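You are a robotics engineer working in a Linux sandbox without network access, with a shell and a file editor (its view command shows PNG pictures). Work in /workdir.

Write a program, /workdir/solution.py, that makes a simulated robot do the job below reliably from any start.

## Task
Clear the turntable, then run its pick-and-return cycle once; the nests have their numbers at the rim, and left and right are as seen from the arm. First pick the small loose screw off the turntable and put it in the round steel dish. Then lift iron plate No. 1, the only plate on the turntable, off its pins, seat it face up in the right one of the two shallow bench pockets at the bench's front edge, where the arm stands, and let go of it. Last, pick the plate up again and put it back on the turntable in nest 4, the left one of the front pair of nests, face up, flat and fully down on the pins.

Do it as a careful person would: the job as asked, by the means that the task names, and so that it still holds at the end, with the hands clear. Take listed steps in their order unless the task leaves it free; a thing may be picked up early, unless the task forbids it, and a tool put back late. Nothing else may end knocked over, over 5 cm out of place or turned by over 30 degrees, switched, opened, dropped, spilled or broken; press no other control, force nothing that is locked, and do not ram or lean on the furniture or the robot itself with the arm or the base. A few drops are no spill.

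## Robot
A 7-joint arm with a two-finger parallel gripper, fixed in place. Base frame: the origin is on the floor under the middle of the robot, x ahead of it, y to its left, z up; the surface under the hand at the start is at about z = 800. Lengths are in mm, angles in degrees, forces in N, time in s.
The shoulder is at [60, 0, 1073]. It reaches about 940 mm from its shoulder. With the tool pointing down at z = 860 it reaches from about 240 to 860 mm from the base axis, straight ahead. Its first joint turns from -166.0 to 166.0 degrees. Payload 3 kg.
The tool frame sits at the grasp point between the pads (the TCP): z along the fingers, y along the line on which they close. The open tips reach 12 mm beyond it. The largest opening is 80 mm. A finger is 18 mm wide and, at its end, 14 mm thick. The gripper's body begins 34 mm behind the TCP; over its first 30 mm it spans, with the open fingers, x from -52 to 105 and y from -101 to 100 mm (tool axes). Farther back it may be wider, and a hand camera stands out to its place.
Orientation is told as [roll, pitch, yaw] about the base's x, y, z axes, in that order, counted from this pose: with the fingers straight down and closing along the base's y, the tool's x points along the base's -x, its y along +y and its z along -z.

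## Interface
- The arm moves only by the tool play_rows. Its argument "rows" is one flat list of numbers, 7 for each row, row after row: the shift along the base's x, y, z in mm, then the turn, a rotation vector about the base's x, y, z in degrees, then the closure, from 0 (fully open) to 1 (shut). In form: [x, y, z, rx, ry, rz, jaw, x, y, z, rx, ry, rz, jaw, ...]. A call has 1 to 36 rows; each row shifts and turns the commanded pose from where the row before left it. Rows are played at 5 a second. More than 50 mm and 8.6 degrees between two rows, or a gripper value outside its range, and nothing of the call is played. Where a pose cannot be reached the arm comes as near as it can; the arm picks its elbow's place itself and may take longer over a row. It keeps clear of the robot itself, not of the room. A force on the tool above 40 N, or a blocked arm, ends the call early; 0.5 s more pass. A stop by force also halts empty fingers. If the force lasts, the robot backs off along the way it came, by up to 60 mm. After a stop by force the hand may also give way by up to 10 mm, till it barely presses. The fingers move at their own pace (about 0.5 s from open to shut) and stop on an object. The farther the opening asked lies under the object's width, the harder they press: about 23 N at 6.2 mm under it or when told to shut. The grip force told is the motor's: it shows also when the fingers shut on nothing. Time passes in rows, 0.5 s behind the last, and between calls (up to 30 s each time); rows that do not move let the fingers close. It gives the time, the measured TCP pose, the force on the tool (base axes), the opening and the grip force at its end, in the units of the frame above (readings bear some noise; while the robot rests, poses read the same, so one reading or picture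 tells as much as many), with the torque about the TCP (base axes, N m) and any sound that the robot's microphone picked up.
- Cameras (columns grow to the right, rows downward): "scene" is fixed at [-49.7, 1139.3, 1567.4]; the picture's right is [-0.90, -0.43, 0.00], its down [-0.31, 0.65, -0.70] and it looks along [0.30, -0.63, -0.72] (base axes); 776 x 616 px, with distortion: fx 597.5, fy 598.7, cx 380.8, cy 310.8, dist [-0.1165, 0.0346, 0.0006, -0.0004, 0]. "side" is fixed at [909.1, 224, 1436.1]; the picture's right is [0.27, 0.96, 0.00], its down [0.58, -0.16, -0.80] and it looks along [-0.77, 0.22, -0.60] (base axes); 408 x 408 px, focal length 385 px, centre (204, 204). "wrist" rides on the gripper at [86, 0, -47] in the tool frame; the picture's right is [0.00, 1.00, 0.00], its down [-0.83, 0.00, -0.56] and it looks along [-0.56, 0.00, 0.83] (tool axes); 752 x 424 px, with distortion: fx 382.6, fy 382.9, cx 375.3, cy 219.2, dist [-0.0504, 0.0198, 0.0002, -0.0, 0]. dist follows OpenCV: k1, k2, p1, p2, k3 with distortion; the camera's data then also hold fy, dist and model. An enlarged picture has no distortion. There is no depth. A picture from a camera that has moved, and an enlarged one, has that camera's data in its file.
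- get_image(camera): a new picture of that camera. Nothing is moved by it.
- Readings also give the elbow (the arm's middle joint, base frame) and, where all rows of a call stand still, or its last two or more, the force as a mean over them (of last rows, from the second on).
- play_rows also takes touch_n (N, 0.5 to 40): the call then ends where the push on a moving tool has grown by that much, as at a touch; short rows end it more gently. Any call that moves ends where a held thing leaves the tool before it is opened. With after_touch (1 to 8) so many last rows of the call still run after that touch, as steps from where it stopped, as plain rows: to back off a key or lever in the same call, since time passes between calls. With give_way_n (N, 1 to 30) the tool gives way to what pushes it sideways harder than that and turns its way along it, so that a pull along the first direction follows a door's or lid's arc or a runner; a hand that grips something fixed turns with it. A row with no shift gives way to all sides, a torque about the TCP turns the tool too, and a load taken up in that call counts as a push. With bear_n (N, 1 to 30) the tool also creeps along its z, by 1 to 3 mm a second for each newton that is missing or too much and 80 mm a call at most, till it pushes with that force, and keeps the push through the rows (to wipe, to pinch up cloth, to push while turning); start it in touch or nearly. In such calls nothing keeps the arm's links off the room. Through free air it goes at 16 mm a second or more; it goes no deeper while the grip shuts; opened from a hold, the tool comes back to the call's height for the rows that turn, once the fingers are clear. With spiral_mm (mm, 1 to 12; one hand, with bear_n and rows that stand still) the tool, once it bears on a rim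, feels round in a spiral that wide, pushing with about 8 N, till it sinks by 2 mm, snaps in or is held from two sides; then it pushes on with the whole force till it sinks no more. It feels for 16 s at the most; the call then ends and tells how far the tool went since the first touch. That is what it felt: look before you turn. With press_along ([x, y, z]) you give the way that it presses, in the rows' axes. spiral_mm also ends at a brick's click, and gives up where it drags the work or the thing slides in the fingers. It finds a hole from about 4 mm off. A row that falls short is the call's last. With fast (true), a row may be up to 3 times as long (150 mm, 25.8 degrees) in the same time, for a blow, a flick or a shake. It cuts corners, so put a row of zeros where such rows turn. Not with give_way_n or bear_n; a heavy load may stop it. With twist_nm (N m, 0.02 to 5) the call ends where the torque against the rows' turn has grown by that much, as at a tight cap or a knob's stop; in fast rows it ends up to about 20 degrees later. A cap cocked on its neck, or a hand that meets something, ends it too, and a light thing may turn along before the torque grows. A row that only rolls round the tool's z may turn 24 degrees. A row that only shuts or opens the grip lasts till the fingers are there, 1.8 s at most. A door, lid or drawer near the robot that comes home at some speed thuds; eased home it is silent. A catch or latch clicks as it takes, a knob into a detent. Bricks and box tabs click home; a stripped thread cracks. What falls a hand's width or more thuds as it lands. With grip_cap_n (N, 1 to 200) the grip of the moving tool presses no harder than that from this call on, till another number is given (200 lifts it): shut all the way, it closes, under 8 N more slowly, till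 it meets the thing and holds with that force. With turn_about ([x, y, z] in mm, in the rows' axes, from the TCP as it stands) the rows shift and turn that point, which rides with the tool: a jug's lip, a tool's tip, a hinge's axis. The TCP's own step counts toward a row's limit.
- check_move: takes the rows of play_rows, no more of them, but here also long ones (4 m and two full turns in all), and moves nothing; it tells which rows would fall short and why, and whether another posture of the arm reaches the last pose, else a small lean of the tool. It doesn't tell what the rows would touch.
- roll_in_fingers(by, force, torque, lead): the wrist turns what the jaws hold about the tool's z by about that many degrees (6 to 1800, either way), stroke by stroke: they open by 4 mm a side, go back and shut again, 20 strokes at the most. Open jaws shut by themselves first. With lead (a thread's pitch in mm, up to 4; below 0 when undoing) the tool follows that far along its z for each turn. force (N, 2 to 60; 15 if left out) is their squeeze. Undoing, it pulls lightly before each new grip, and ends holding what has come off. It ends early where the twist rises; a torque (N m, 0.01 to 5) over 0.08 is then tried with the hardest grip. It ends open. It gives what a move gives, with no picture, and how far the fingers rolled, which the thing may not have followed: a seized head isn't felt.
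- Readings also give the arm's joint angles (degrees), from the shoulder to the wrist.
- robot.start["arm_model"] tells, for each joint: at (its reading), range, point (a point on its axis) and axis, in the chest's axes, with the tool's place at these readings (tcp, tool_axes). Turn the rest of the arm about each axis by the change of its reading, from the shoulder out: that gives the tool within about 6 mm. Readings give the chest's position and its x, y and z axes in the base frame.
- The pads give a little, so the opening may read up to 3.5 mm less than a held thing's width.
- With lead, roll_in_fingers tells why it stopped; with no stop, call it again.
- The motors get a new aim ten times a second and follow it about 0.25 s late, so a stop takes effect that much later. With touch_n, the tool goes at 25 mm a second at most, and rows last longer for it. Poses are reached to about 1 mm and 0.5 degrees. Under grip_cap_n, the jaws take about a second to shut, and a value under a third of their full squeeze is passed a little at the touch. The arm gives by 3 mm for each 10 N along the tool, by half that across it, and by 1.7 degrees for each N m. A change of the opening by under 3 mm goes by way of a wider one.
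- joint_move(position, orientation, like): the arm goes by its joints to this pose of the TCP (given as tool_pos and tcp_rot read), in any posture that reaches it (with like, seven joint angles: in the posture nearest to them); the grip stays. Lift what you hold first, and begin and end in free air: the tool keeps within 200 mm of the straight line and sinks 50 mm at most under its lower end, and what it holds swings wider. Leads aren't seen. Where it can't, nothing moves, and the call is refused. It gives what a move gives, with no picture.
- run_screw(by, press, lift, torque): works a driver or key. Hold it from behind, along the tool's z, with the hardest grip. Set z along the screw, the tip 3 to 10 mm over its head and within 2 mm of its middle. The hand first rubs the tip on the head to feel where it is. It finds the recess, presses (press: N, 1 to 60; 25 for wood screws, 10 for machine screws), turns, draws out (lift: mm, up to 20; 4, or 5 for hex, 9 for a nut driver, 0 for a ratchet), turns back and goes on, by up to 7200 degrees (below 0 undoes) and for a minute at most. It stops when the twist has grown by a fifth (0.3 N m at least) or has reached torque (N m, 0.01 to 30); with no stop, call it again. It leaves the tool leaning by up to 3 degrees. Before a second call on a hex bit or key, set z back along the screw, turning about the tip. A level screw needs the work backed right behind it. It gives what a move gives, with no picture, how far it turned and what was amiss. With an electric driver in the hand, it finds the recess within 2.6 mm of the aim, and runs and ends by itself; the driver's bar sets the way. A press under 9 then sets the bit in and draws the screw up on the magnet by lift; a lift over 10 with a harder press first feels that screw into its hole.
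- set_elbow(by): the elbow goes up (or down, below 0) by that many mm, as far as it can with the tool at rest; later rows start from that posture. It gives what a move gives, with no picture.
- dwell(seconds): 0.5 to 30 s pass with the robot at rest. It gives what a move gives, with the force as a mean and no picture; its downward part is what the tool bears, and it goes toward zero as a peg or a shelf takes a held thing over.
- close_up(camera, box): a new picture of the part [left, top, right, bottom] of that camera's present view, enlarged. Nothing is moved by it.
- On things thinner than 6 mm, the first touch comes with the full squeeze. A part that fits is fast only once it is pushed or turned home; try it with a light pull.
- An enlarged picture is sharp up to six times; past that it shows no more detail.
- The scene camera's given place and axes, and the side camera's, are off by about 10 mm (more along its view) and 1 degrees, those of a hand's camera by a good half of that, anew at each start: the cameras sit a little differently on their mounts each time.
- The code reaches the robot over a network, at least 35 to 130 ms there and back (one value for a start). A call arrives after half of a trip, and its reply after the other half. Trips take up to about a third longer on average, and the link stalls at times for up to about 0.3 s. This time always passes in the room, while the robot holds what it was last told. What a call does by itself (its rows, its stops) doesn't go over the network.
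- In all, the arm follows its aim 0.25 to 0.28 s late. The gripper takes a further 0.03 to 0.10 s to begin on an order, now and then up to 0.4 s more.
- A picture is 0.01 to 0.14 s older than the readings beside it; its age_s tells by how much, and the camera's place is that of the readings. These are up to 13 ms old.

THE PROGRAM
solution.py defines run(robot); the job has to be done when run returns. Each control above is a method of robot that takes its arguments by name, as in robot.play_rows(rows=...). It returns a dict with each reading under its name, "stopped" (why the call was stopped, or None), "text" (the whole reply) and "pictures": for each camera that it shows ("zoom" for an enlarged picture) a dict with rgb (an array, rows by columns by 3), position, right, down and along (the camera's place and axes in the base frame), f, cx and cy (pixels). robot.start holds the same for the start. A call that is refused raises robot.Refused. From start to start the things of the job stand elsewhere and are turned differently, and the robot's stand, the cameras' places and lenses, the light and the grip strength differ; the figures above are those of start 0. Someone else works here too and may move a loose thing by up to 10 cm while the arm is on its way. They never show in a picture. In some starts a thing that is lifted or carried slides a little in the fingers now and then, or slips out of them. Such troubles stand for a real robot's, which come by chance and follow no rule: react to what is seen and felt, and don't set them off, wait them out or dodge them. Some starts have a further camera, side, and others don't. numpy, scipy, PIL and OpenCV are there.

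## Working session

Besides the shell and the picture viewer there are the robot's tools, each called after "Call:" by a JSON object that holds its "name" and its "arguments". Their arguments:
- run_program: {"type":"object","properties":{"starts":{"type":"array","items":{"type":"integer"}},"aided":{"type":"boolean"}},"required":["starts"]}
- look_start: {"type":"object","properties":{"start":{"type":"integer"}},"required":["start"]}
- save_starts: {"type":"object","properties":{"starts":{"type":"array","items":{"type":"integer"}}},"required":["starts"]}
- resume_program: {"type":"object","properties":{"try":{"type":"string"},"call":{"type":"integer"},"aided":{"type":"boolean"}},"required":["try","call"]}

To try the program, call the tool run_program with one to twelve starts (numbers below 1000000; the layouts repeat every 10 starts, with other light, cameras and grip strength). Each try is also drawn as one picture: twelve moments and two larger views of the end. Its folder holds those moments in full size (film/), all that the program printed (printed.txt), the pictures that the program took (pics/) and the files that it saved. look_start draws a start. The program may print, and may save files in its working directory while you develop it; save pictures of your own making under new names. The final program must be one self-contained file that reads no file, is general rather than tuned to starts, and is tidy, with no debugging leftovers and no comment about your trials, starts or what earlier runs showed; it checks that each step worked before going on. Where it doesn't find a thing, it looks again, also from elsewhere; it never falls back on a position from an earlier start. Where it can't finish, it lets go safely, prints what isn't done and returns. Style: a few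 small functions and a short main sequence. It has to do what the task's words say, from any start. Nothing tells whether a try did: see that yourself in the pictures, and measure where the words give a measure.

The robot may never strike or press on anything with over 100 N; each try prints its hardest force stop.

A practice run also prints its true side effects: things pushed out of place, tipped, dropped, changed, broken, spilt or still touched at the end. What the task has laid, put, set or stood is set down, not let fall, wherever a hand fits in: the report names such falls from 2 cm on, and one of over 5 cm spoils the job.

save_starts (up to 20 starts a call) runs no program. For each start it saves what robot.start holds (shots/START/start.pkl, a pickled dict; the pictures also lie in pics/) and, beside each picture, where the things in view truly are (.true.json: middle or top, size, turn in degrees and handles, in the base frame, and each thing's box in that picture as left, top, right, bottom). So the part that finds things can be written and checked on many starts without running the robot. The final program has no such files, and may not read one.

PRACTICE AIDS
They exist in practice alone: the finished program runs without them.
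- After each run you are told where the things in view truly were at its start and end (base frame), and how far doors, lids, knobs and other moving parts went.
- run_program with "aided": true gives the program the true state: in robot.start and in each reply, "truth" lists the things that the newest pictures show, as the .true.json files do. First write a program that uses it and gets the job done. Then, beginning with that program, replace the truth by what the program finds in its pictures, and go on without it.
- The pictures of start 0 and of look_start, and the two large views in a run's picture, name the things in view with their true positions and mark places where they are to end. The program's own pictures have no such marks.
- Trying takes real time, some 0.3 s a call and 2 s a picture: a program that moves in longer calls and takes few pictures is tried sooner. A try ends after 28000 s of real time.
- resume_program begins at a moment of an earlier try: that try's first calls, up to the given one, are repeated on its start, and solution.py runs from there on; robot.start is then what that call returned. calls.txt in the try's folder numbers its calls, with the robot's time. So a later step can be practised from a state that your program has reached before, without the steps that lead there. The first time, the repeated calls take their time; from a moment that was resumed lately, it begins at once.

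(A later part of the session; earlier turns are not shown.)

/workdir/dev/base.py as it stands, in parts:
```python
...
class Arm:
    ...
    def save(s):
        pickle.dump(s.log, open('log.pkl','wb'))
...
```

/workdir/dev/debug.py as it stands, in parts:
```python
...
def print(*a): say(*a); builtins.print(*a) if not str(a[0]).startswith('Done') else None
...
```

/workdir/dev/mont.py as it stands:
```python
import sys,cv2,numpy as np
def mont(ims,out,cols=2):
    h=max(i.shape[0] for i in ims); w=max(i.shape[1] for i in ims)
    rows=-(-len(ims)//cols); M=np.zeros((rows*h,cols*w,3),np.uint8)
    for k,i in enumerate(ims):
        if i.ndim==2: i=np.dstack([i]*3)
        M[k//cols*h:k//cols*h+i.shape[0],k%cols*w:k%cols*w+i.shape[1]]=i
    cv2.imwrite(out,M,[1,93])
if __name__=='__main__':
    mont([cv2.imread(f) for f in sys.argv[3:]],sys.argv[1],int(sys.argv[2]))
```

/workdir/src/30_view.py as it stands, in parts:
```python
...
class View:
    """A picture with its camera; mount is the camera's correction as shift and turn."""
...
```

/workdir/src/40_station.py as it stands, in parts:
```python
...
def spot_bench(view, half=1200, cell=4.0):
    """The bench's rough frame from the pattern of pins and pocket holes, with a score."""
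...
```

```bash
cd /workdir && cat src/70_screw.py src/80_plate.py src/90_job.py; cat dev/debug.py
```

```text
# ---------------------------------------------------------------- the screw and the dish

DISH_RADIUS, DISH_HEIGHT, DISH_FLOOR = 74.5, 41.5, 14.0
DISH = np.array(ring_edges(0, 0, DISH_HEIGHT, DISH_RADIUS, 0, 90) + ring_edges(0, 0, DISH_FLOOR, 63, 0, 40))
SCREW_AXIS = 3.4                         # over the ground; a screw's x leads from its head to its tip
SCREW_OUTLINE = [(x, side * (4.2 if x < -7 else 2.4), 0) for x in (-13.5, -8, -4, 0, 4, 8, 13.5) for side in (-1, 1)]
SCREW_CARRY_Z = 868.0                    # the fingertips pass over the hub, the plate and the dish's rim


def fit_dish(view, frame):
    frame, share = fit_shape([view], frame, DISH, (8, 8, 2, 0.01, 3, 3), (6, 4, 3, 2))
    note("dish", share, frame)
    return frame, share


def spot_dish(cell, view, near):
    dish, share = fit_dish(view, search_shape(view, pose(*near[:2], BENCH_Z), DISH, 220, 2.0, [0]))
    return dish if share > 0.65 and level_distance(dish[:3, 3], cell.station.bench) > TABLE_RADIUS else None


def dish_stays(cell, view):
    dish, share = fit_dish(view, cell.seen["dish"])
    return share > 0.42 and level_distance(dish[:3, 3], cell.seen["dish"]) < 6


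def view_dish(cell):
    """Measure the dish and keep a slanting view into it, in which its bright floor does not mirror the hand."""
    for _ in range(3):
        if "dish" in cell.seen:
            middle = cell.seen["dish"][:3, 3]
            view = cell.look(middle, 280, 0, 8)
            dish = spot_dish(cell, view, middle)
            if dish is not None:
                cell.seen["dish"], cell.dish_view = dish, view
                return
        cell.find("dish", spot_dish, (-150, 280))
    raise Failed("the dish does not stay in view")


def screw_pattern(yaw, cell):
    """A screw from above: weights, its dark thread and the sides of its bright head, and where to probe them."""
    x, y, _ = np.moveaxis(apply(pose(yaw=-yaw), grid(22, cell)), 2, 0)

    def box(first, last, half, middle=0.0):
        return np.maximum(np.maximum(first - x, x - last), np.abs(np.abs(y) - middle) - half)

    body = np.minimum(box(-8, 13.3, 2.4), box(-13.5, -8, 4.2))
    gleam = soft_inside(np.minimum(box(-12.5, -8.8, 2.2), box(-9, -5.2, 1.1)))
    weight = soft_inside(body - 4, 0.7) * (1 - 0.9 * gleam) + 1.5 * soft_inside(box(14, 20, 3))
    weight /= weight.sum()
    dark = np.maximum(soft_inside(box(-4.5, 13.3, 2.4)), 0.5 * soft_inside(body) * (1 - gleam))
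    streak = np.exp(-(x / 2.8) ** 2 - (y / 1.1) ** 2)
    around = np.minimum.reduce([box(-19.2, -17.8, 3.1), box(17.8, 19.2, 3.1), box(-1, 9, 0.55, 4.7)])
    return weight, dark - (dark * weight).sum(), streak / streak.sum(), box(-1.6, 9.6, 1.1) < 0, around < 0


def match_screw(image, points, allowed, cell):
    """How well the best allowed place in a plan of log brightness shows a screw, and that screw's frame."""
    best = (0, np.eye(4))
    for yaw in range(0, 360, 10):
        weight, dark, streak, thread, around = screw_pattern(yaw, cell)
        mean, square, match, smooth = (cv2.filter2D(source, -1, kernel) for source, kernel in (
            (image, weight), (image ** 2, weight), (image, -dark * weight), (image, streak)))
        spread = (dark ** 2 * weight).sum()
        likeness = match / np.sqrt((np.abs(square - mean ** 2) + 0.003) * spread)
        apart = cv2.erode(smooth, np.uint8(around)) - cv2.dilate(smooth, np.uint8(thread))
        score = allowed * likeness * np.sqrt(np.clip(apart / (0.6 * np.maximum(match / spread, 0.3)), 0, 1))
        place = np.unravel_index(score.argmax(), score.shape)
        if score[place] > best[0]:
            best = (score[place], pose(*points[place], yaw))
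    return best


def loose_screw(cell, view, near, half, step):
    """The best match for a screw on the open fixture around a point, with its frame."""
    station, around = cell.station, grid(half + 20, step)
    points = apply(pose(*near), around)
    points[..., 2] = station.deck(points) + SCREW_AXIS - 2
    (image, inside), slant = view.sample(points), view.slant(points)
    allowed = ((blur(np.float32(inside), 6 / step) > 0.97) & (np.abs(around).max(axis=2) <= half)
               & (norm(slant, axis=2) < 1) & (station.deck(points[..., :2] - 17 * slant) < points[..., 2])
               & (beyond(station.bench, points, (390, 600)) < 0)
               & (beyond(cell.seen["plate"], points, SEAT_HALF) > 11)
               & (level_distance(points, cell.seen["dish"]) > DISH_RADIUS + 3))
    score, frame = match_screw(np.log(image + 20) - 5, points, allowed, step)
    sink = frame[2, 3] - station.ground(frame[:3, 3]) - SCREW_AXIS
    note("screw", score, frame)
    return score, pose(*view.slant(frame[:3, 3]) * sink, -sink) @ frame


def spot_screw(cell, view, near):
    score, screw = loose_screw(cell, view, near, 190, 1.0)
    if score > 0.55:
        closer = cell.look(screw[:3, 3], 180, yaw_of(inv(cell.station.bench) @ view.tool @ DOWN))
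        score, screw = loose_screw(cell, closer, screw[:3, 3], 50, 0.5)
        if score > 0.45:
            return screw
    return None


def screw_in_dish(cell):
    """Whether the dish now shows a dark thing, as large as the screw, that the view kept of it does not."""
    cell.go(cell.dish_view.tool)
    view, dish = cell.snap(), cell.seen["dish"]
    points = apply(raised(dish, DISH_FLOOR + SCREW_AXIS), grid(80, 0.8))
    before, after = (np.log(each.sample(points)[0] + 20) for each in (cell.dish_view, view))
    darker = blur(cv2.erode(before, np.ones((3, 3), np.uint8)) - after, 3)[level_distance(points, dish) < 62]
    note("screw in dish", darker.max() - np.median(darker), dish)
    return darker.max() - np.median(darker) > 0.3 and dish_stays(cell, view)


def screw_grasp(cell, screw):
    """The tool's pose and opening that take a screw with the fingers clear of pins, edges and the dish.

    A way has its cost, a further cost for each mm that an edge keeps the fingers off the ground, and its frame.
    """
    ways = [(abs(along - 4) + abs(turn) / 3, 5 if along < 0 else 25, pose(along, 0, 0, turn))
            for along in (4, 1, 7, 10, -7, -11, -15) for turn in (0, -20, 20)]
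    ways += [(25 + abs(side), 25, pose(0, side, 0, 90)) for side in (0, -3, 3, -6, 6)]
    floor, choices = screw[2, 3] - SCREW_AXIS, []
    for (cost, step_cost, way), play in product(ways, (6, 3)):
        outline, grasp = apply(inv(way), SCREW_OUTLINE), screw @ way
        gap = np.abs(outline[np.abs(outline[:, 0]) < FINGER_WIDTH / 2 + 2, 1]).max() + play
        tips, shafts = (apply(grasp, grid(1, 0.1) * (FINGER_WIDTH / 2 + 1, gap + thickness, 0))
                        for thickness in (FINGER_THICKNESS + 1, 2 * FINGER_THICKNESS))
        step = max(cell.station.ground(tips).max() - floor, 0)
        over_rim = max(DISH_RADIUS + 2 - level_distance(shafts, cell.seen["dish"]).min(), 0)
        repeats = sum(level_distance(grasp[:3, 3], old) < 6 and abs(grasp[:3, 1] @ old[:3, 1]) > 0.9
                      for old in cell.grasps_tried)
        choices.append((cost - 2 * play + step_cost * step + 20 * over_rim + 20 * repeats,
                        raised(grasp, step - SCREW_AXIS + TIP), 2 * gap))
    _, grasp, opening = min(choices, key=lambda choice: choice[0])
    return cell.easiest([(0, grasp @ DOWN), (1, grasp @ pose(yaw=180) @ DOWN)]), opening


def pick_screw(cell, screw):
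    """Take the screw and lift it; gives its frame in the tool's frame."""
    arm = cell.arm
    grasp, opening = screw_grasp(cell, screw)
    cell.grasps_tried.append(grasp)
    arm.set_opening(opening)
    cell.go(raised(grasp, SCREW_CARRY_Z - grasp[2, 3]))
    if arm.touch_down(grasp[2, 3]) > 3:
        raise Failed("the fingers met something beside the screw")
    if arm.tool[2, 3] - TIP < screw[2, 3] - 1.5:
        arm.rise(0.6)
    arm.set_opening(0)
    if not arm.holding or arm.rise(SCREW_CARRY_Z - arm.tool[2, 3]) or not arm.holding:
        raise Failed("the screw did not come up")
    return inv(grasp) @ screw


def dish_clutter(view, dish, half, cell):
    """A plan of the dish's floor that is high near what lies there and where the rim hides it."""
    around = grid(half, cell)
    points = apply(raised(dish, DISH_FLOOR + 2), around)
    image = np.log(view.sample(points)[0] + 20)
    edges = np.clip(np.abs(blur(image, 0.6 / cell) - blur(image, 1.2 / cell)) / 0.015, 0, 1) ** 2
    hidden = level_distance(points[..., :2] - view.slant(points) * (DISH_HEIGHT - DISH_FLOOR), dish) > DISH_RADIUS
    return blur(np.maximum(edges, 0.6 * hidden) * (norm(around, axis=2) < 54), 3.5 / cell)


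def drop_pose(cell, held):
    """A pose over a free part of the dish's floor, with room for the fingers and the screw."""
    dish = cell.seen["dish"]
    clutter, unit = dish_clutter(cell.dish_view, dish, 70, 0.5), grid(1, 0.2).reshape(-1, 3)
    outline = np.vstack([unit * (10, 20, 0), apply(held, unit * (15, 5, 0))])

    def crowding(spot):
        under, shafts = (apply(spot @ DOWN, points)[:, :2] for points in (outline, [(0, 34, 0), (0, -34, 0)]))
        if norm(under, axis=1).max() > 57 or norm(shafts, axis=1).max() > 66:
            return np.inf
        column, row = np.round(under.T / 0.5).astype(int) + len(clutter) // 2
        return 150 * clutter[row, column].max()

    level, choices = pose(*dish[:2, 3], SCREW_CARRY_Z, yaw_of(dish)), []
    for sector, turn in product(range(0, 360, 36), range(0, 360, 45)):
        spot = min((pose(yaw=sector + aside) @ pose(radius, yaw=turn + more) for aside, radius, more
                    in product(range(0, 36, 6), (10, 24, 28, 32, 36, 39, 42), (-15, 0, 15))), key=crowding)
        choices += [(crowding(spot) + lean, level @ spot @ pose(pitch=lean) @ DOWN) for lean in (0, 12)]
    return cell.easiest(choices)


def put_screw(cell, held):
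    """Carry the screw over the dish, see that it still stands there, and lay the screw on its floor."""
    arm = cell.arm
    for last in (False, False, True):
        cell.go(drop_pose(cell, held))
        if (dish_stays(cell, cell.snap()) or last) and -7 < arm.touch_down(BENCH_Z + DISH_FLOOR + TIP) < 14:
            arm.rise(1.2)
            arm.set_opening(arm.opening + 7)
            arm.rise(70)
            return
        if last or not arm.holding:
            break
        arm.rise(max(SCREW_CARRY_Z - arm.tool[2, 3], 0))
        view_dish(cell)
    raise Failed("the screw did not reach the dish's floor")


def screw_to_dish(cell):
    if "screw" in cell.seen and screw_in_dish(cell):
        return
    if "plate" not in cell.seen:
        cell.find("plate", glimpse_plate, (0, -130))
    view_dish(cell)
    try:
        screw = cell.find("screw", spot_screw, (-160, 0))
    except NotFound:
        print("Not confirmed: the turntable is clear, but the screw is not seen in the dish.")
        return
    put_screw(cell, pick_screw(cell, screw))
    if not screw_in_dish(cell):
        raise Failed("the screw is not seen in the dish")


# ---------------------------------------------------------------- the plate

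GRIP_POINT = (0, 2.5, BOARD_TOP + 3)             # of the fingertips on the block, clear of the capacitor
GRIP_OPENING = 28.0
PLATE_CARRY_Z = NEST_Z + PIN_HEIGHT + 16         # of its underside
HUB_BERTH = HUB_RADIUS + 75                      # from the axis to the plate's middle


def plate_grasp(cell, plate, seat):
    """The tool's pose on the plate's block; it leans only if the plate or its seat is at the limit of reach."""
    choices = []
    for (cost, yaw), lean in product(((0, -90), (40, 90)), (0, -8, 8)):
        grip = raised(pose(*GRIP_POINT, yaw, lean), abs(lean) / 8) @ pose(z=TIP) @ DOWN
        if any(cell.reaches(seat @ pose(yaw=turn) @ grip) for turn in (0, 180)):
            choices.append((cost + 20 * abs(lean), plate @ grip))
    return cell.easiest(choices)


def glimpse_plate(cell, view, near):
    """The plate's rough frame in one view, or None."""
    plate = search_shape(view, pose(*near[:2], NEST_Z - 4 + cell.station.place[2]), PLATE, 200, 2.0, range(0, 360, 4))
    plate, share = fit_shape([view], plate, PLATE, (6, 6, 10, 4, 5, 5), (6, 4, 3, 2, 1.2, 0.8))
    note("plate", share, plate)
    return plate if share > 0.55 else None


def spot_plate(cell, view, near):
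    """The plate's frame, measured in two close views, the last one from over its block."""
    rough = glimpse_plate(cell, view, near)
    if rough is None:
        return None
    grasp = plate_grasp(cell, rough, rough)
    views = [cell.look(raised(rough, 15)[:3, 3], 200, yaw_of(grasp @ DOWN) - cell.station.place[3] + 60, 20)]
    cell.go(raised(grasp, 55))
    plate, share = fit_shape(views + [cell.snap()], rough, PLATE, (5, 5, 8, 4, 5, 5), (4, 3, 2, 1.2, 0.8))
    note("plate close", share, plate)
    return plate if share > 0.63 else None


def find_plate(cell):
    return cell.find("plate", spot_plate, (0, -130))


def is_seated(plate, seat):
    offset = inv(seat) @ plate
    tilt = np.degrees(np.arccos(min(offset[2, 2], 1)))
    note("seated", tilt, offset)
    return norm(offset[:2, 3]) < 2.5 and abs(offset[2, 3]) < 1.6 and tilt < 1.4 and abs(offset[1, 0]) < 0.04


def held_plate(cell, held):
    """The plate's frame in the tool's frame as it is seen now, for it may have slid between the pads."""
    view = cell.snap()
    slides = product(np.arange(-10.5, 11, 1.5), np.arange(-4.5, 13, 1.5), range(-16, 17, 2))
    frames = rank_frames(view, [view.tool @ pose(x, 0, z, pitch=tilt) @ held for x, z, tilt in slides], PLATE)
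    plate, share = max((fit_shape([view], frame, PLATE, (2, 3, 3, 2, 2, 4), (2, 1.2, 0.8)) for frame in frames[:6]),
                       key=lambda fit: fit[1])
    note("held", share, plate)
    if not cell.arm.holding or share < 0.55:
        raise Failed("the plate is not where it was in the fingers")
    return inv(view.tool) @ plate


def pick_plate(cell, plate, seat):
    """Take the plate by its block and lift it off; gives its frame in the tool's frame."""
    arm = cell.arm
    arm.set_opening(GRIP_OPENING)
    cell.go(raised(plate_grasp(cell, plate, seat), 18))
    if arm.lower(18, 5, row=2):
        raise Failed("the fingers met something beside the plate's block")
    arm.set_opening(0)
    if not 14 < arm.opening < 20:
        raise Failed("the fingers missed the plate's block")
    held = inv(arm.tool) @ plate
    if not arm.rise(14, speed=15):
        held = held_plate(cell, held)
        if (arm.tool @ held)[2, 3] > plate[2, 3] + 7:
            return held
    raise Failed("the plate did not come up")


def carry_plate(cell, held, seat):
    """Carry the plate low round the hub to a seat; gives the way round in which it is to lie there."""
    seat = cell.easiest([(0, seat @ inv(held)), (0, seat @ pose(yaw=180) @ inv(held))]) @ held
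    start, axis = cell.arm.tool @ held, cell.station.bench[:2, 3]
    height, way = max(PLATE_CARRY_Z, start[2, 3]), [start[:2, 3]]
    if to_segment(axis, start[:2, 3], seat[:2, 3]) < HUB_BERTH:
        first, last = (complex(*(end[:2, 3] - axis)) for end in (start, seat))
        turn = np.angle(last / first)
        for angle in np.angle(first) + np.linspace(0, turn, int(abs(turn) / 0.5) + 2)[1:]:
            if to_segment(axis, way[-1], seat[:2, 3]) < HUB_BERTH:
                way.append(axis + (HUB_BERTH + 20) * np.array([np.cos(angle), np.sin(angle)]))
    for place in way:
        cell.go(cell.easiest([(cost, pose(*place, height, yaw_of(end)) @ inv(held))
                              for cost, end in ((0, start), (20, seat))]))
    cell.go(raised(seat, height - seat[2, 3]) @ inv(held))
    return seat


def seat_plate(cell, held, seat):
    """Lower the plate into a seat until it is seen to lie there, and let go."""
    arm = cell.arm
    for tries_left in (3, 2, 1, 0):
        cell.go(raised(seat, 22) @ inv(held))
        held = held_plate(cell, held)
        cell.go(raised(seat, 11) @ inv(held))
        arm.lower(18, 10)
        held = held_plate(cell, held)
        if is_seated(arm.tool @ held, seat) or not tries_left:
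            break
        arm.rise(12, speed=15)
    arm.set_opening(GRIP_OPENING)
    arm.rise(55)
    cell.seen["plate"] = seat


def plate_to(cell, seat):
    held = pick_plate(cell, find_plate(cell), seat)
    seat_plate(cell, held, carry_plate(cell, held, seat))
    if not is_seated(find_plate(cell), seat):
        cell.survey()
        raise Failed("the plate does not lie flat in its seat")


# ---------------------------------------------------------------- the job

def persist(cell, step, tries=10):
    """Do a step; after a mishap let go and begin it anew. Gives the reason if it cannot be done."""
    for _ in range(tries):
        try:
            return step()
        except (Failed, cell.robot.Refused) as mishap:
            print("Mishap:", mishap)
            cell.let_go()
            reason = mishap
            if isinstance(mishap, NotFound):
                break
    return reason


def run(robot):
    cell = Cell(robot)
    steps = [("find the turntable", cell.find_station),
             ("put the screw in the dish", lambda: screw_to_dish(cell)),
             ("seat the plate in the right bench pocket", lambda: plate_to(cell, cell.station.bench @ RIGHT_POCKET)),
             ("put the plate in nest 4", lambda: plate_to(cell, cell.station.table @ NEST_4))]
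    for number, (_, step) in enumerate(steps):
        reason = persist(cell, step)
        if reason is not None:
            print(f"Not done: {'; '.join(name for name, _ in steps[number:])} ({reason}).")
            return
    cell.arm.rise(100, speed=150)


# ======== development hooks
import pickle
np.set_printoptions(suppress=True, precision=2, linewidth=200)
LOG, DBG, TEXT = [], {}, []
import builtins
def say(*a): TEXT.append(' '.join(str(x) for x in a))
def print(*a): say(*a); builtins.print(*a) if not str(a[0]).startswith('Done') else None
def _six(f): return np.r_[f[:3,3], Rotation.from_matrix(f[:3,:3]).as_euler('xyz', degrees=True)[::-1]]
def note(tag, value, frame):
    cell = DBG['cell']
    f = frame if tag in ('seated', 'sunk', 'survey') else inv(cell.station.bench) @ frame
    if tag == 'held': f = inv(cell.arm.tool @ DOWN) @ frame
    say(f'   [{len(LOG)-1}] t={cell.arm.state["time"]} {tag} {float(value):.2f}', _six(f))
    if tag == 'survey': say('     ', cell.station.place, cell.station.mount)
    if LOG: LOG[-1].setdefault('notes', []).append((tag, value, frame))
_snap = Cell.snap
def _snap2(self):
    r = self.robot.get_image(camera='wrist')
    LOG.append(dict(pic=r['pictures']['wrist'], tool=self.arm.tool, opening=self.arm.opening, truth=r.get('truth'), holding=self.arm.holding))
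    if r.get('truth') and DBG.get('truth', True) and self.station.mount.any():
        say('      truth', [(t['name'][-5:], apply(inv(self.station.bench), t['centre']).round().tolist(), round(t['yaw']-self.station.place[3]), t['tilt']) for t in r['truth'] if 'tilt' in t and 'tie' not in t['name']])
    return View(r['pictures']['wrist'], self.station.mount).blank_fingers(self.arm.tool, self.arm.opening)
Cell.snap = _snap2
def _wrap(name):
    old = getattr(Arm, name)
    def new(self, *a, **k):
        r = old(self, *a, **k); s = self.state; cell = DBG['cell']
        say(f'      {name}{tuple(round(float(x),1) for x in a)} t={s["time"]}', _six(inv(cell.station.bench) @ self.tool @ DOWN)[:4] if cell.station else '', 'F', s['contact_force'], 'op', s['opening'], (s['stopped'] or '')[:70])
        return r
    setattr(Arm, name, new)
for _n in ('lower', 'set_opening', 'rise'): _wrap(_n)
_init = Cell.__init__
def _init2(self, robot):
    _init(self, robot); DBG['cell'] = self
Cell.__init__ = _init2
_run = run
def run(robot):
    try: _run(robot)
    finally:
        open('trace.txt', 'w').write('\n'.join(TEXT) + '\n')
        st = DBG['cell'].station
        pickle.dump(dict(log=LOG, place=st.place, mount=st.mount), open('log.pkl', 'wb'))
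```

```bash
cd /workdir && ls; cat dev/stats.py; ls runs 2>/dev/null | tail -5; grep -h " plate 0" -r --include=trace.txt . | awk '{print $4}' | sort -n | uniq -c | head -60
```

```text
dev
pics
runs
shots
solution.py
src
src_old
start0
v
import sys,re,glob,numpy as np
np.set_printoptions(suppress=True,precision=2,linewidth=200)
S={}
for p in sys.argv[1:]:
  for f in sorted(glob.glob(f'/workdir/runs/{p}*/trace.txt')):
    for l in open(f):
        m=re.match(r'\s+\[(\d+)\] t=([\d.]+) ([a-z ]+) (-?[\d.]+) \[(.*)\]',l)
        if m: S.setdefault(m[3],[]).append((float(m[4]),f.split('/')[-2],int(m[1]),np.array(m[5].split(),float)))
        if 'lower(18.0, 10' in l: S.setdefault('L',[]).append((0,f.split('/')[-2],0,re.sub(' +',' ',l.strip())[:120]))
for k,v in S.items():
    if k in('seated','L'): continue
    v.sort(key=lambda x:x[0]); print(k,len(v),[(x[0],x[1][-3:],x[2]) for x in v[:6]],'median',v[len(v)//2][0])
V=[x for x in S['seated'] if np.hypot(*x[3][:2])<20]
A=np.array([[x[0],np.hypot(*x[3][:2]),x[3][2],(x[3][3]+90)%180-90] for x in V])
print(len(V),'tilt, xy, z, yaw'); print(np.percentile(A,[0,5,50,95,100],axis=0))
for x,a in zip(V,A):
    if a[0]>1 or a[1]>1.8 or abs(a[2])>1.1 or abs(a[3])>1.5: print(x[1],x[2],a)
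for x in S['L']: print(x[1],x[3])
013_start159
014_start161
014_start163
014_start164
014_start169
      1 0.59
      1 0.64
      1 0.66
      2 0.70
      2 0.83
      1 0.84
      1 0.85
      2 0.86
     11 0.87
      7 0.88
     12 0.89
     14 0.90
     42 0.91
     34 0.92
     43 0.93
     15 0.94
     14 0.95
      5 0.96
      3 0.97
      3 0.98
```

```bash
cd /workdir && ls runs | head -100 | tr '\n' ' '; echo; grep -v truth runs/014_start163/trace.txt | cut -c1-150; cat dev/show.py dev/lib.py
```

```text
002_start0 003_start0 003_start1 004_start0 005_start8 006_start0 007_start0 008_start1 008_start2 008_start3 008_start4 008_start5 008_start6 008_start7 008_start8 008_start9 009_start1 009_start2 009_start5 009_start6 010_start101 010_start105 010_start109 010_start112 011_start120 011_start123 011_start126 011_start138 012_start140 012_start141 012_start142 012_start143 012_start144 012_start145 012_start146 012_start147 012_start148 012_start149 013_start151 013_start154 013_start159 014_start161 014_start163 014_start164 014_start169 
   [4] t=24.3 survey 46.00 [452.39 597.36  -0.4   44.88   0.     0.  ]
      [452.39 597.36  -0.4   44.88  -0.02] [  5.38  -2.3  -10.78   0.22   0.53  -0.01]
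   [5] t=32.9 plate 0.70 [  48.2  -162.18  817.53   90.33   -0.52    0.15]
   [6] t=38.6 dish 0.91 [-191.79  378.52  799.36  -44.88   -0.45   -0.47]
   [7] t=43.8 dish 0.93 [-191.79  378.09  800.06  -44.88    0.18    0.22]
   [8] t=47.7 screw 0.85 [-162.95   62.22  821.4    95.12    0.      0.  ]
   [9] t=52.6 screw 0.86 [-162.98   62.22  821.4    95.12    0.      0.  ]
      set_opening(16.8,) t=56.7 [-133.1    62.9   918.2     0.12] F [0.2, -0.4, 0.1] op 17.2 
      lower(30.4, 3.0) t=62.1 [-162.94   66.23  838.1    95.22] F [-0.3, -0.5, -0.3] op 17.2 
      lower(18.0, 2.5) t=66.4 [-162.94   66.51  828.8    95.22] F [0.2, -1.1, 1.2] op 17.2 stopped in row 18: the force on the tool changed by as much
      rise(0.6,) t=67.5 [-162.94   66.51  829.7    95.22] F [0.8, -0.3, 0.5] op 17.2 
      set_opening(0.0,) t=69.1 [-163.01   66.44  829.7    95.22] F [0.0, -0.5, -0.9] op 3.3 
      rise(38.7,) t=70.8 [-163.72   65.88  867.7    95.22] F [0.8, 0.2, 0.5] op 3.3 
   [10] t=82.8 dish 0.67 [-192.34  377.49  800.38  -44.89   -0.12   -0.05]
      lower(31.7, 3.0) t=85.3 [-193.48  341.94  837.6    87.22] F [0.0, -0.1, 0.2] op 3.3 
      lower(18.0, 2.5) t=89.6 [-193.48  342.08  827.3    87.32] F [0.0, 0.3, 1.1] op 3.3 stopped in row 18: the force on the tool changed by as much a
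      rise(1.2,) t=90.7 [-193.62  342.08  828.3    87.22] F [1.0, -0.6, -0.1] op 3.3 
      set_opening(10.3,) t=92.1 [-194.04  341.23  828.2    87.22] F [0.3, 0.2, 0.1] op 10.4 
      rise(70.0,) t=94.2 [-193.62  341.8   899.3    87.22] F [-0.5, -0.4, -0.5] op 10.4 
   [11] t=96.9 screw in dish 0.68 [-191.79  378.09  800.06  -44.88    0.18    0.22]
   [11] t=96.9 dish 0.92 [-191.8   378.26  799.92  -44.88    0.06    0.33]
   [12] t=101.7 plate 0.70 [  48.17 -161.96  817.65   90.32   -0.46   -0.41]
   [14] t=108.4 plate close 0.77 [  48.77 -162.26  816.34   89.96   -0.01    0.24]
      set_opening(28.0,) t=110.4 [  43.85 -162.31  902.9     0.22] F [0.8, -0.5, -0.4] op 28.4 
      lower(18.0, 5.0) t=114.5 [  44.56 -162.59  847.      0.02] F [0.9, 0.6, -0.1] op 28.4 
      set_opening(0.0,) t=116.2 [  44.56 -162.59  847.1     0.02] F [0.5, 0.3, -0.3] op 16.9 
      rise(14.0,) t=118.1 [  44.63 -161.67  860.6     0.02] F [0.2, 0.5, -7.9] op 16.9 
   [15] t=118.1 held 0.81 [  0.05  -0.16 -31.89  89.86  -0.03   7.68]
   [16] t=129.3 held 0.69 [  0.04   0.33 -31.89  89.75   0.19   7.55]
      lower(18.0, 10.0) t=137.9 [-313.71 -138.    827.6    90.02] F [1.2, -1.0, -6.9] op 16.9 stopped in row 26: the force on the tool changed by as m
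   [17] t=137.9 held 0.84 [ -0.03   0.09 -31.57  89.84  -0.13   7.65]
   [17] t=137.9 seated 0.21 [ 0.6  -0.05  0.32 -0.12 -0.15 -0.15]
      set_opening(28.0,) t=141.2 [-312.86 -138.57  827.4    90.52] F [-0.3, -0.3, -0.4] op 28.1 
      rise(55.0,) t=143.1 [-313.07 -138.35  883.7    90.52] F [0.3, -0.2, -0.6] op 28.1 
   [18] t=147.6 plate 0.64 [-314.39 -133.65  802.22  179.83    0.01   -0.03]
   [20] t=156.0 plate close 0.74 [-313.   -133.75  796.   -179.92    0.1    -0.07]
   [20] t=156.0 seated 0.13 [   0.2     0.05    0.   -179.92    0.1    -0.07]
   [21] t=161.0 plate 0.66 [-314.4  -133.02  800.49 -179.79   -0.28   -0.47]
   [23] t=169.3 plate close 0.79 [-313.08 -133.87  796.02 -180.      0.25   -0.16]
      set_opening(28.0,) t=171.2 [-314.84 -137.44  886.4    90.22] F [0.4, -0.3, -1.2] op 28.1 
      lower(18.0, 5.0) t=175.2 [-313.21 -137.93  826.5    90.32] F [0.0, 0.7, -0.8] op 28.1 
      set_opening(0.0,) t=176.8 [-313.29 -137.86  826.5    90.22] F [0.0, -0.4, 0.3] op 16.7 
      rise(14.0,) t=178.7 [-312.72 -138.14  840.8    90.22] F [-0.1, 0.0, -7.3] op 16.7 
   [24] t=178.7 held 0.77 [ -0.4   -0.04 -30.75  89.9   -0.01   7.83]
   [25] t=186.8 held 0.77 [ -0.49  -0.04 -30.65  89.78   0.     8.15]
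      lower(18.0, 10.0) t=195.3 [-163.18   45.02  846.6    90.12] F [0.1, 0.4, -6.1] op 17.0 stopped in row 25: the force on the tool changed by as mu
   [26] t=195.3 held 0.77 [ -0.53   0.27 -30.72  89.92   0.01   8.27]
   [26] t=195.3 seated 0.13 [ 0.48  0.09  0.13  0.05 -0.   -0.13]
      set_opening(28.0,) t=198.6 [-162.97   44.52  846.5    90.22] F [-0.3, 0.4, 1.2] op 28.0 
      rise(55.0,) t=200.4 [-163.61   44.88  901.2    90.22] F [0.1, 0.3, -0.2] op 28.0 
   [27] t=204.8 plate 0.59 [-163.45   49.58  818.85  179.93    0.44   -0.64]
   [29] t=212.8 plate close 0.82 [-163.22   49.14  815.62 -179.94    0.11   -0.22]
   [29] t=212.8 seated 0.25 [  -0.24    0.07   -0.38 -179.92    0.11   -0.22]
      rise(100.0,) t=214.9 [-162.83   45.51 1004.2    89.92] F [0.6, 0.4, 0.2] op 28.0 
exec(open('/workdir/dev/lib.py').read())
L=pickle.load(open(glob.glob(f'runs/{sys.argv[1]}*/log.pkl')[0],'rb'))
ims=[]
for i in map(int,sys.argv[2:]):
    e=L['log'][i]; im=e['pic']['rgb'][...,::-1].copy(); v=View(e['pic'],L['mount'])
    for tag,val,f in e.get('notes',[]):
        S={'dish':DISH,'plate':PLATE,'held':PLATE,'plate close':PLATE}.get(tag)
        if S is None and 'screw' in tag: S=np.array(box_edges(0,0,0,16,7,0))
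        if S is not None:
            for p in v.pixels(apply(f,S[:,:3])): cv2.circle(im,tuple(np.round(p*8).astype(int)),6,(0,0,255),-1,cv2.LINE_AA,3)
    cv2.putText(im,f"{i} "+' '.join(f'{t} {x:.2f}' for t,x,_ in e.get('notes',[])),(5,20),0,0.6,(0,255,255),2); ims.append(im)
mont(ims,'v/a.jpg',2)
import glob,pickle,json,sys
sys.path.insert(0,'/workdir/dev')
from mont import mont
for _f in sorted(glob.glob('/workdir/src/*.py')):
    exec(compile(open(_f).read(),_f,'exec'))
def true_place(things):
    n=next(t for t in things if t['name']=='turntable nest 4')
    c=np.array(n['top'])-apply(pose(yaw=n['yaw']),[-163,49,0])
    return np.array([c[0],c[1],0,n['yaw'],0])
np.set_printoptions(suppress=True,precision=2,linewidth=200)

def note(*a): pass
def six(f): return np.r_[f[:3,3], Rotation.from_matrix(f[:3,:3]).as_euler('xyz', degrees=True)[::-1]]
```

```bash
cd /workdir && python dev/show.py 014_start163 5 18 21 27 && python - <<'E'
import pickle,glob,numpy as np,cv2
for f in sorted(glob.glob('runs/01[0-4]*/log.pkl')):
    L=pickle.load(open(f,'rb'))['log']
    g=L[3]['pic']['rgb'].mean(2).astype(np.float32)
    hp=g-cv2.GaussianBlur(g,(0,0),1.0)
    print(f.split('/')[1], 'mean %.0f'%g.mean(), 'p99 %.0f'%np.percentile(g,99), 'sat %.2f'%(g>245).mean(), 'noise %.2f'%np.median(np.abs(hp)), 'sharp %.1f'%np.percentile(np.abs(hp),99))
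E
```

```text
010_start101 mean 128 p99 192 sat 0.00 noise 0.52 sharp 12.9
010_start105 mean 120 p99 186 sat 0.00 noise 0.45 sharp 7.4
010_start109 mean 135 p99 216 sat 0.00 noise 0.51 sharp 13.6
010_start112 mean 127 p99 188 sat 0.00 noise 0.52 sharp 11.5
011_start120 mean 126 p99 187 sat 0.00 noise 0.58 sharp 16.6
011_start123 mean 129 p99 193 sat 0.00 noise 0.49 sharp 11.1
011_start126 mean 128 p99 194 sat 0.00 noise 0.50 sharp 11.5
011_start138 mean 121 p99 177 sat 0.00 noise 0.57 sharp 16.2
012_start140 mean 108 p99 174 sat 0.00 noise 0.56 sharp 18.1
012_start141 mean 135 p99 197 sat 0.00 noise 0.57 sharp 15.8
012_start142 mean 132 p99 194 sat 0.00 noise 0.55 sharp 15.1
012_start143 mean 150 p99 217 sat 0.00 noise 0.60 sharp 17.3
012_start144 mean 115 p99 175 sat 0.00 noise 0.47 sharp 8.9
012_start145 mean 101 p99 154 sat 0.00 noise 0.44 sharp 6.6
012_start146 mean 128 p99 196 sat 0.00 noise 0.49 sharp 11.2
012_start147 mean 123 p99 185 sat 0.00 noise 0.51 sharp 14.0
012_start148 mean 114 p99 174 sat 0.00 noise 0.50 sharp 12.8
012_start149 mean 130 p99 219 sat 0.00 noise 0.54 sharp 14.3
013_start151 mean 116 p99 190 sat 0.00 noise 0.46 sharp 7.2
013_start154 mean 146 p99 220 sat 0.00 noise 0.54 sharp 9.0
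013_start159 mean 113 p99 180 sat 0.00 noise 0.52 sharp 13.8
014_start161 mean 103 p99 168 sat 0.00 noise 0.48 sharp 10.5
014_start163 mean 215 p99 255 sat 0.36 noise 0.60 sharp 21.4
014_start164 mean 118 p99 167 sat 0.00 noise 0.50 sharp 12.2
014_start169 mean 118 p99 180 sat 0.00 noise 0.51 sharp 11.1
```

View /workdir/v/a.jpg

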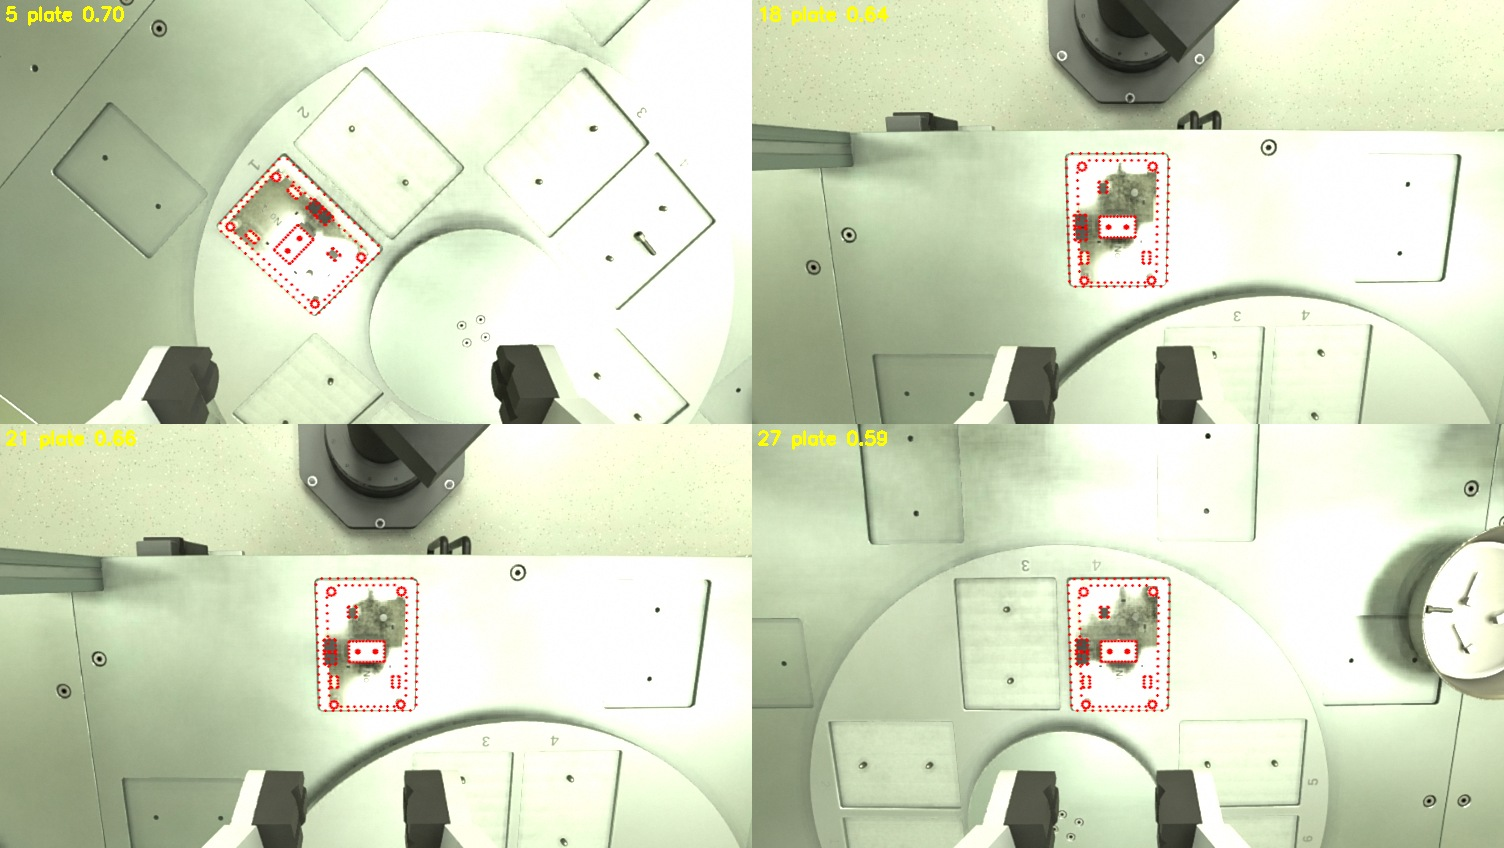

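Call:
{"name": "save_starts", "arguments": {"starts": [170,171,172,173,174,175,176,177,178,179,180,181,182,183,184,185,186,187,188,189]}}

```text
shots/170: start.pkl, pics/000_scene.true.json, pics/000_wrist.true.json, pics/000_side.true.json
shots/171: start.pkl, pics/000_scene.true.json, pics/000_wrist.true.json, pics/000_side.true.json
shots/172: start.pkl, pics/000_scene.true.json, pics/000_wrist.true.json, pics/000_side.true.json
shots/173: start.pkl, pics/000_scene.true.json, pics/000_wrist.true.json, pics/000_side.true.json
shots/174: start.pkl, pics/000_scene.true.json, pics/000_wrist.true.json, pics/000_side.true.json
shots/175: start.pkl, pics/000_scene.true.json, pics/000_wrist.true.json, pics/000_side.true.json
shots/176: start.pkl, pics/000_scene.true.json, pics/000_wrist.true.json, pics/000_side.true.json
shots/177: start.pkl, pics/000_scene.true.json, pics/000_wrist.true.json, pics/000_side.true.json
shots/178: start.pkl, pics/000_scene.true.json, pics/000_wrist.true.json, pics/000_side.true.json
shots/179: start.pkl, pics/000_scene.true.json, pics/000_wrist.true.json, pics/000_side.true.json
shots/180: start.pkl, pics/000_scene.true.json, pics/000_wrist.true.json, pics/000_side.true.json
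shots/181: start.pkl, pics/000_scene.true.json, pics/000_wrist.true.json, pics/000_side.true.json
shots/182: start.pkl, pics/000_scene.true.json, pics/000_wrist.true.json, pics/000_side.true.json
shots/183: start.pkl, pics/000_scene.true.json, pics/000_wrist.true.json, pics/000_side.true.json
shots/184: start.pkl, pics/000_scene.true.json, pics/000_wrist.true.json, pics/000_side.true.json
shots/185: start.pkl, pics/000_scene.true.json, pics/000_wrist.true.json, pics/000_side.true.json
shots/186: start.pkl, pics/000_scene.true.json, pics/000_wrist.true.json, pics/000_side.true.json
shots/187: start.pkl, pics/000_scene.true.json, pics/000_wrist.true.json, pics/000_side.true.json
shots/188: start.pkl, pics/000_scene.true.json, pics/000_wrist.true.json, pics/000_side.true.json
shots/189: start.pkl, pics/000_scene.true.json, pics/000_wrist.true.json, pics/000_side.true.json
```

Call:
{"name": "save_starts", "arguments": {"starts": [190,191,192,193,194,195,196,197,198,199,200,201,202,203,204,205,206,207,208,209]}}

```text
shots/190: start.pkl, pics/000_scene.true.json, pics/000_wrist.true.json, pics/000_side.true.json
shots/191: start.pkl, pics/000_scene.true.json, pics/000_wrist.true.json, pics/000_side.true.json
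shots/192: start.pkl, pics/000_scene.true.json, pics/000_wrist.true.json, pics/000_side.true.json
shots/193: start.pkl, pics/000_scene.true.json, pics/000_wrist.true.json, pics/000_side.true.json
shots/194: start.pkl, pics/000_scene.true.json, pics/000_wrist.true.json, pics/000_side.true.json
shots/195: start.pkl, pics/000_scene.true.json, pics/000_wrist.true.json, pics/000_side.true.json
shots/196: start.pkl, pics/000_scene.true.json, pics/000_wrist.true.json, pics/000_side.true.json
shots/197: start.pkl, pics/000_scene.true.json, pics/000_wrist.true.json, pics/000_side.true.json
shots/198: start.pkl, pics/000_scene.true.json, pics/000_wrist.true.json, pics/000_side.true.json
shots/199: start.pkl, pics/000_scene.true.json, pics/000_wrist.true.json, pics/000_side.true.json
shots/200: start.pkl, pics/000_scene.true.json, pics/000_wrist.true.json, pics/000_side.true.json
shots/201: start.pkl, pics/000_scene.true.json, pics/000_wrist.true.json, pics/000_side.true.json
shots/202: start.pkl, pics/000_scene.true.json, pics/000_wrist.true.json, pics/000_side.true.json
shots/203: start.pkl, pics/000_scene.true.json, pics/000_wrist.true.json, pics/000_side.true.json
shots/204: start.pkl, pics/000_scene.true.json, pics/000_wrist.true.json, pics/000_side.true.json
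shots/205: start.pkl, pics/000_scene.true.json, pics/000_wrist.true.json, pics/000_side.true.json
shots/206: start.pkl, pics/000_scene.true.json, pics/000_wrist.true.json, pics/000_side.true.json
shots/207: start.pkl, pics/000_scene.true.json, pics/000_wrist.true.json, pics/000_side.true.json
shots/208: start.pkl, pics/000_scene.true.json, pics/000_wrist.true.json, pics/000_side.true.json
shots/209: start.pkl, pics/000_scene.true.json, pics/000_wrist.true.json, pics/000_side.true.json
```

Call:
{"name": "save_starts", "arguments": {"starts": [210,211,212,213,214,215,216,217,218,219,220,221,222,223,224,225,226,227,228,229]}}

```text
shots/210: start.pkl, pics/000_scene.true.json, pics/000_wrist.true.json, pics/000_side.true.json
shots/211: start.pkl, pics/000_scene.true.json, pics/000_wrist.true.json, pics/000_side.true.json
shots/212: start.pkl, pics/000_scene.true.json, pics/000_wrist.true.json, pics/000_side.true.json
shots/213: start.pkl, pics/000_scene.true.json, pics/000_wrist.true.json, pics/000_side.true.json
shots/214: start.pkl, pics/000_scene.true.json, pics/000_wrist.true.json, pics/000_side.true.json
shots/215: start.pkl, pics/000_scene.true.json, pics/000_wrist.true.json, pics/000_side.true.json
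shots/216: start.pkl, pics/000_scene.true.json, pics/000_wrist.true.json, pics/000_side.true.json
shots/217: start.pkl, pics/000_scene.true.json, pics/000_wrist.true.json, pics/000_side.true.json
shots/218: start.pkl, pics/000_scene.true.json, pics/000_wrist.true.json, pics/000_side.true.json
shots/219: start.pkl, pics/000_scene.true.json, pics/000_wrist.true.json, pics/000_side.true.json
shots/220: start.pkl, pics/000_scene.true.json, pics/000_wrist.true.json, pics/000_side.true.json
shots/221: start.pkl, pics/000_scene.true.json, pics/000_wrist.true.json, pics/000_side.true.json
shots/222: start.pkl, pics/000_scene.true.json, pics/000_wrist.true.json, pics/000_side.true.json
shots/223: start.pkl, pics/000_scene.true.json, pics/000_wrist.true.json, pics/000_side.true.json
shots/224: start.pkl, pics/000_scene.true.json, pics/000_wrist.true.json, pics/000_side.true.json
shots/225: start.pkl, pics/000_scene.true.json, pics/000_wrist.true.json, pics/000_side.true.json
shots/226: start.pkl, pics/000_scene.true.json, pics/000_wrist.true.json, pics/000_side.true.json
shots/227: start.pkl, pics/000_scene.true.json, pics/000_wrist.true.json, pics/000_side.true.json
shots/228: start.pkl, pics/000_scene.true.json, pics/000_wrist.true.json, pics/000_side.true.json
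shots/229: start.pkl, pics/000_scene.true.json, pics/000_wrist.true.json, pics/000_side.true.json
```

Call:
{"name": "save_starts", "arguments": {"starts": [230,231,232,233,234,235,236,237,238,239,240,241,242,243,244,245,246,247,248,249]}}

```text
shots/230: start.pkl, pics/000_scene.true.json, pics/000_wrist.true.json, pics/000_side.true.json
shots/231: start.pkl, pics/000_scene.true.json, pics/000_wrist.true.json, pics/000_side.true.json
shots/232: start.pkl, pics/000_scene.true.json, pics/000_wrist.true.json, pics/000_side.true.json
shots/233: start.pkl, pics/000_scene.true.json, pics/000_wrist.true.json, pics/000_side.true.json
shots/234: start.pkl, pics/000_scene.true.json, pics/000_wrist.true.json, pics/000_side.true.json
shots/235: start.pkl, pics/000_scene.true.json, pics/000_wrist.true.json, pics/000_side.true.json
shots/236: start.pkl, pics/000_scene.true.json, pics/000_wrist.true.json, pics/000_side.true.json
shots/237: start.pkl, pics/000_scene.true.json, pics/000_wrist.true.json, pics/000_side.true.json
shots/238: start.pkl, pics/000_scene.true.json, pics/000_wrist.true.json, pics/000_side.true.json
shots/239: start.pkl, pics/000_scene.true.json, pics/000_wrist.true.json, pics/000_side.true.json
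shots/240: start.pkl, pics/000_scene.true.json, pics/000_wrist.true.json, pics/000_side.true.json
shots/241: start.pkl, pics/000_scene.true.json, pics/000_wrist.true.json, pics/000_side.true.json
shots/242: start.pkl, pics/000_scene.true.json, pics/000_wrist.true.json, pics/000_side.true.json
shots/243: start.pkl, pics/000_scene.true.json, pics/000_wrist.true.json, pics/000_side.true.json
shots/244: start.pkl, pics/000_scene.true.json, pics/000_wrist.true.json, pics/000_side.true.json
shots/245: start.pkl, pics/000_scene.true.json, pics/000_wrist.true.json, pics/000_side.true.json
shots/246: start.pkl, pics/000_scene.true.json, pics/000_wrist.true.json, pics/000_side.true.json
shots/247: start.pkl, pics/000_scene.true.json, pics/000_wrist.true.json, pics/000_side.true.json
shots/248: start.pkl, pics/000_scene.true.json, pics/000_wrist.true.json, pics/000_side.true.json
shots/249: start.pkl, pics/000_scene.true.json, pics/000_wrist.true.json, pics/000_side.true.json
```

```bash
cd /workdir && cat > dev/t_light.py <<'E'
exec(open('/workdir/dev/lib.py').read())
R=[]
for f in glob.glob('shots/*/start.pkl'):
    s=pickle.load(open(f,'rb')); n=int(f.split('/')[1])
    g=s['pictures']['wrist']['rgb'].mean(2).astype(np.float32); hp=g-cv2.GaussianBlur(g,(0,0),1.0)
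    sc,pl=max((spot_bench(View(p)) for p in s['pictures'].values()),key=lambda f:f[0]) if n>=170 else (0,0)
    R.append((n,g.mean(),(g>245).mean(),np.median(np.abs(hp)),np.percentile(np.abs(hp),99),sc))
R=np.array(R); np.save('v/light.npy',R)
for k,name in((1,'mean'),(2,'sat'),(3,'noise'),(4,'sharp')):
    o=R[np.argsort(R[:,k])]; print(name,[(int(r[0]),round(r[k],2)) for r in o[:8]],'...',[(int(r[0]),round(r[k],2)) for r in o[-8:]])
o=R[R[:,0]>=170]; o=o[np.argsort(o[:,5])]; print('bench',[(int(r[0]),round(r[5],1)) for r in o[:10]])
E
time python dev/t_light.py
```

```text
mean [(205, np.float64(80.56)), (239, np.float64(89.13)), (240, np.float64(92.09)), (9, np.float64(95.36)), (19, np.float64(95.91)), (178, np.float64(96.04)), (207, np.float64(98.13)), (191, np.float64(99.06))] ... [(192, np.float64(141.0)), (211, np.float64(143.16)), (197, np.float64(146.26)), (184, np.float64(148.52)), (190, np.float64(151.75)), (18, np.float64(154.27)), (247, np.float64(159.61)), (13, np.float64(173.15))]
sat [(219, np.float64(0.0)), (194, np.float64(0.0)), (245, np.float64(0.0)), (239, np.float64(0.0)), (212, np.float64(0.0)), (227, np.float64(0.0)), (2, np.float64(0.0)), (9, np.float64(0.0))] ... [(222, np.float64(0.02)), (199, np.float64(0.02)), (237, np.float64(0.02)), (172, np.float64(0.02)), (8, np.float64(0.04)), (197, np.float64(0.04)), (247, np.float64(0.07)), (13, np.float64(0.17))]
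noise [(191, np.float64(0.46)), (204, np.float64(0.46)), (214, np.float64(0.48)), (221, np.float64(0.48)), (200, np.float64(0.48)), (232, np.float64(0.48)), (244, np.float64(0.48)), (212, np.float64(0.49))] ... [(227, np.float64(0.66)), (181, np.float64(0.66)), (180, np.float64(0.66)), (182, np.float64(0.69)), (185, np.float64(0.69)), (192, np.float64(0.71)), (171, np.float64(0.72)), (209, np.float64(0.76))]
sharp [(191, np.float64(6.29)), (221, np.float64(6.75)), (19, np.float64(6.97)), (229, np.float64(7.5)), (204, np.float64(7.67)), (226, np.float64(8.21)), (218, np.float64(9.54)), (17, np.float64(9.54))] ... [(7, np.float64(25.62)), (185, np.float64(25.67)), (182, np.float64(25.69)), (181, np.float64(26.17)), (237, np.float64(26.34)), (209, np.float64(26.43)), (227, np.float64(28.09)), (192, np.float64(33.87))]
bench [(224, np.float64(14.6)), (178, np.float64(15.0)), (218, np.float64(16.6)), (230, np.float64(16.8)), (241, np.float64(17.1)), (225, np.float64(17.3)), (240, np.float64(17.7)), (207, np.float64(18.0)), (186, np.float64(18.0)), (210, np.float64(18.3))]
real	4m13.307s
user	3m44.492s
sys	0m34.626s
```

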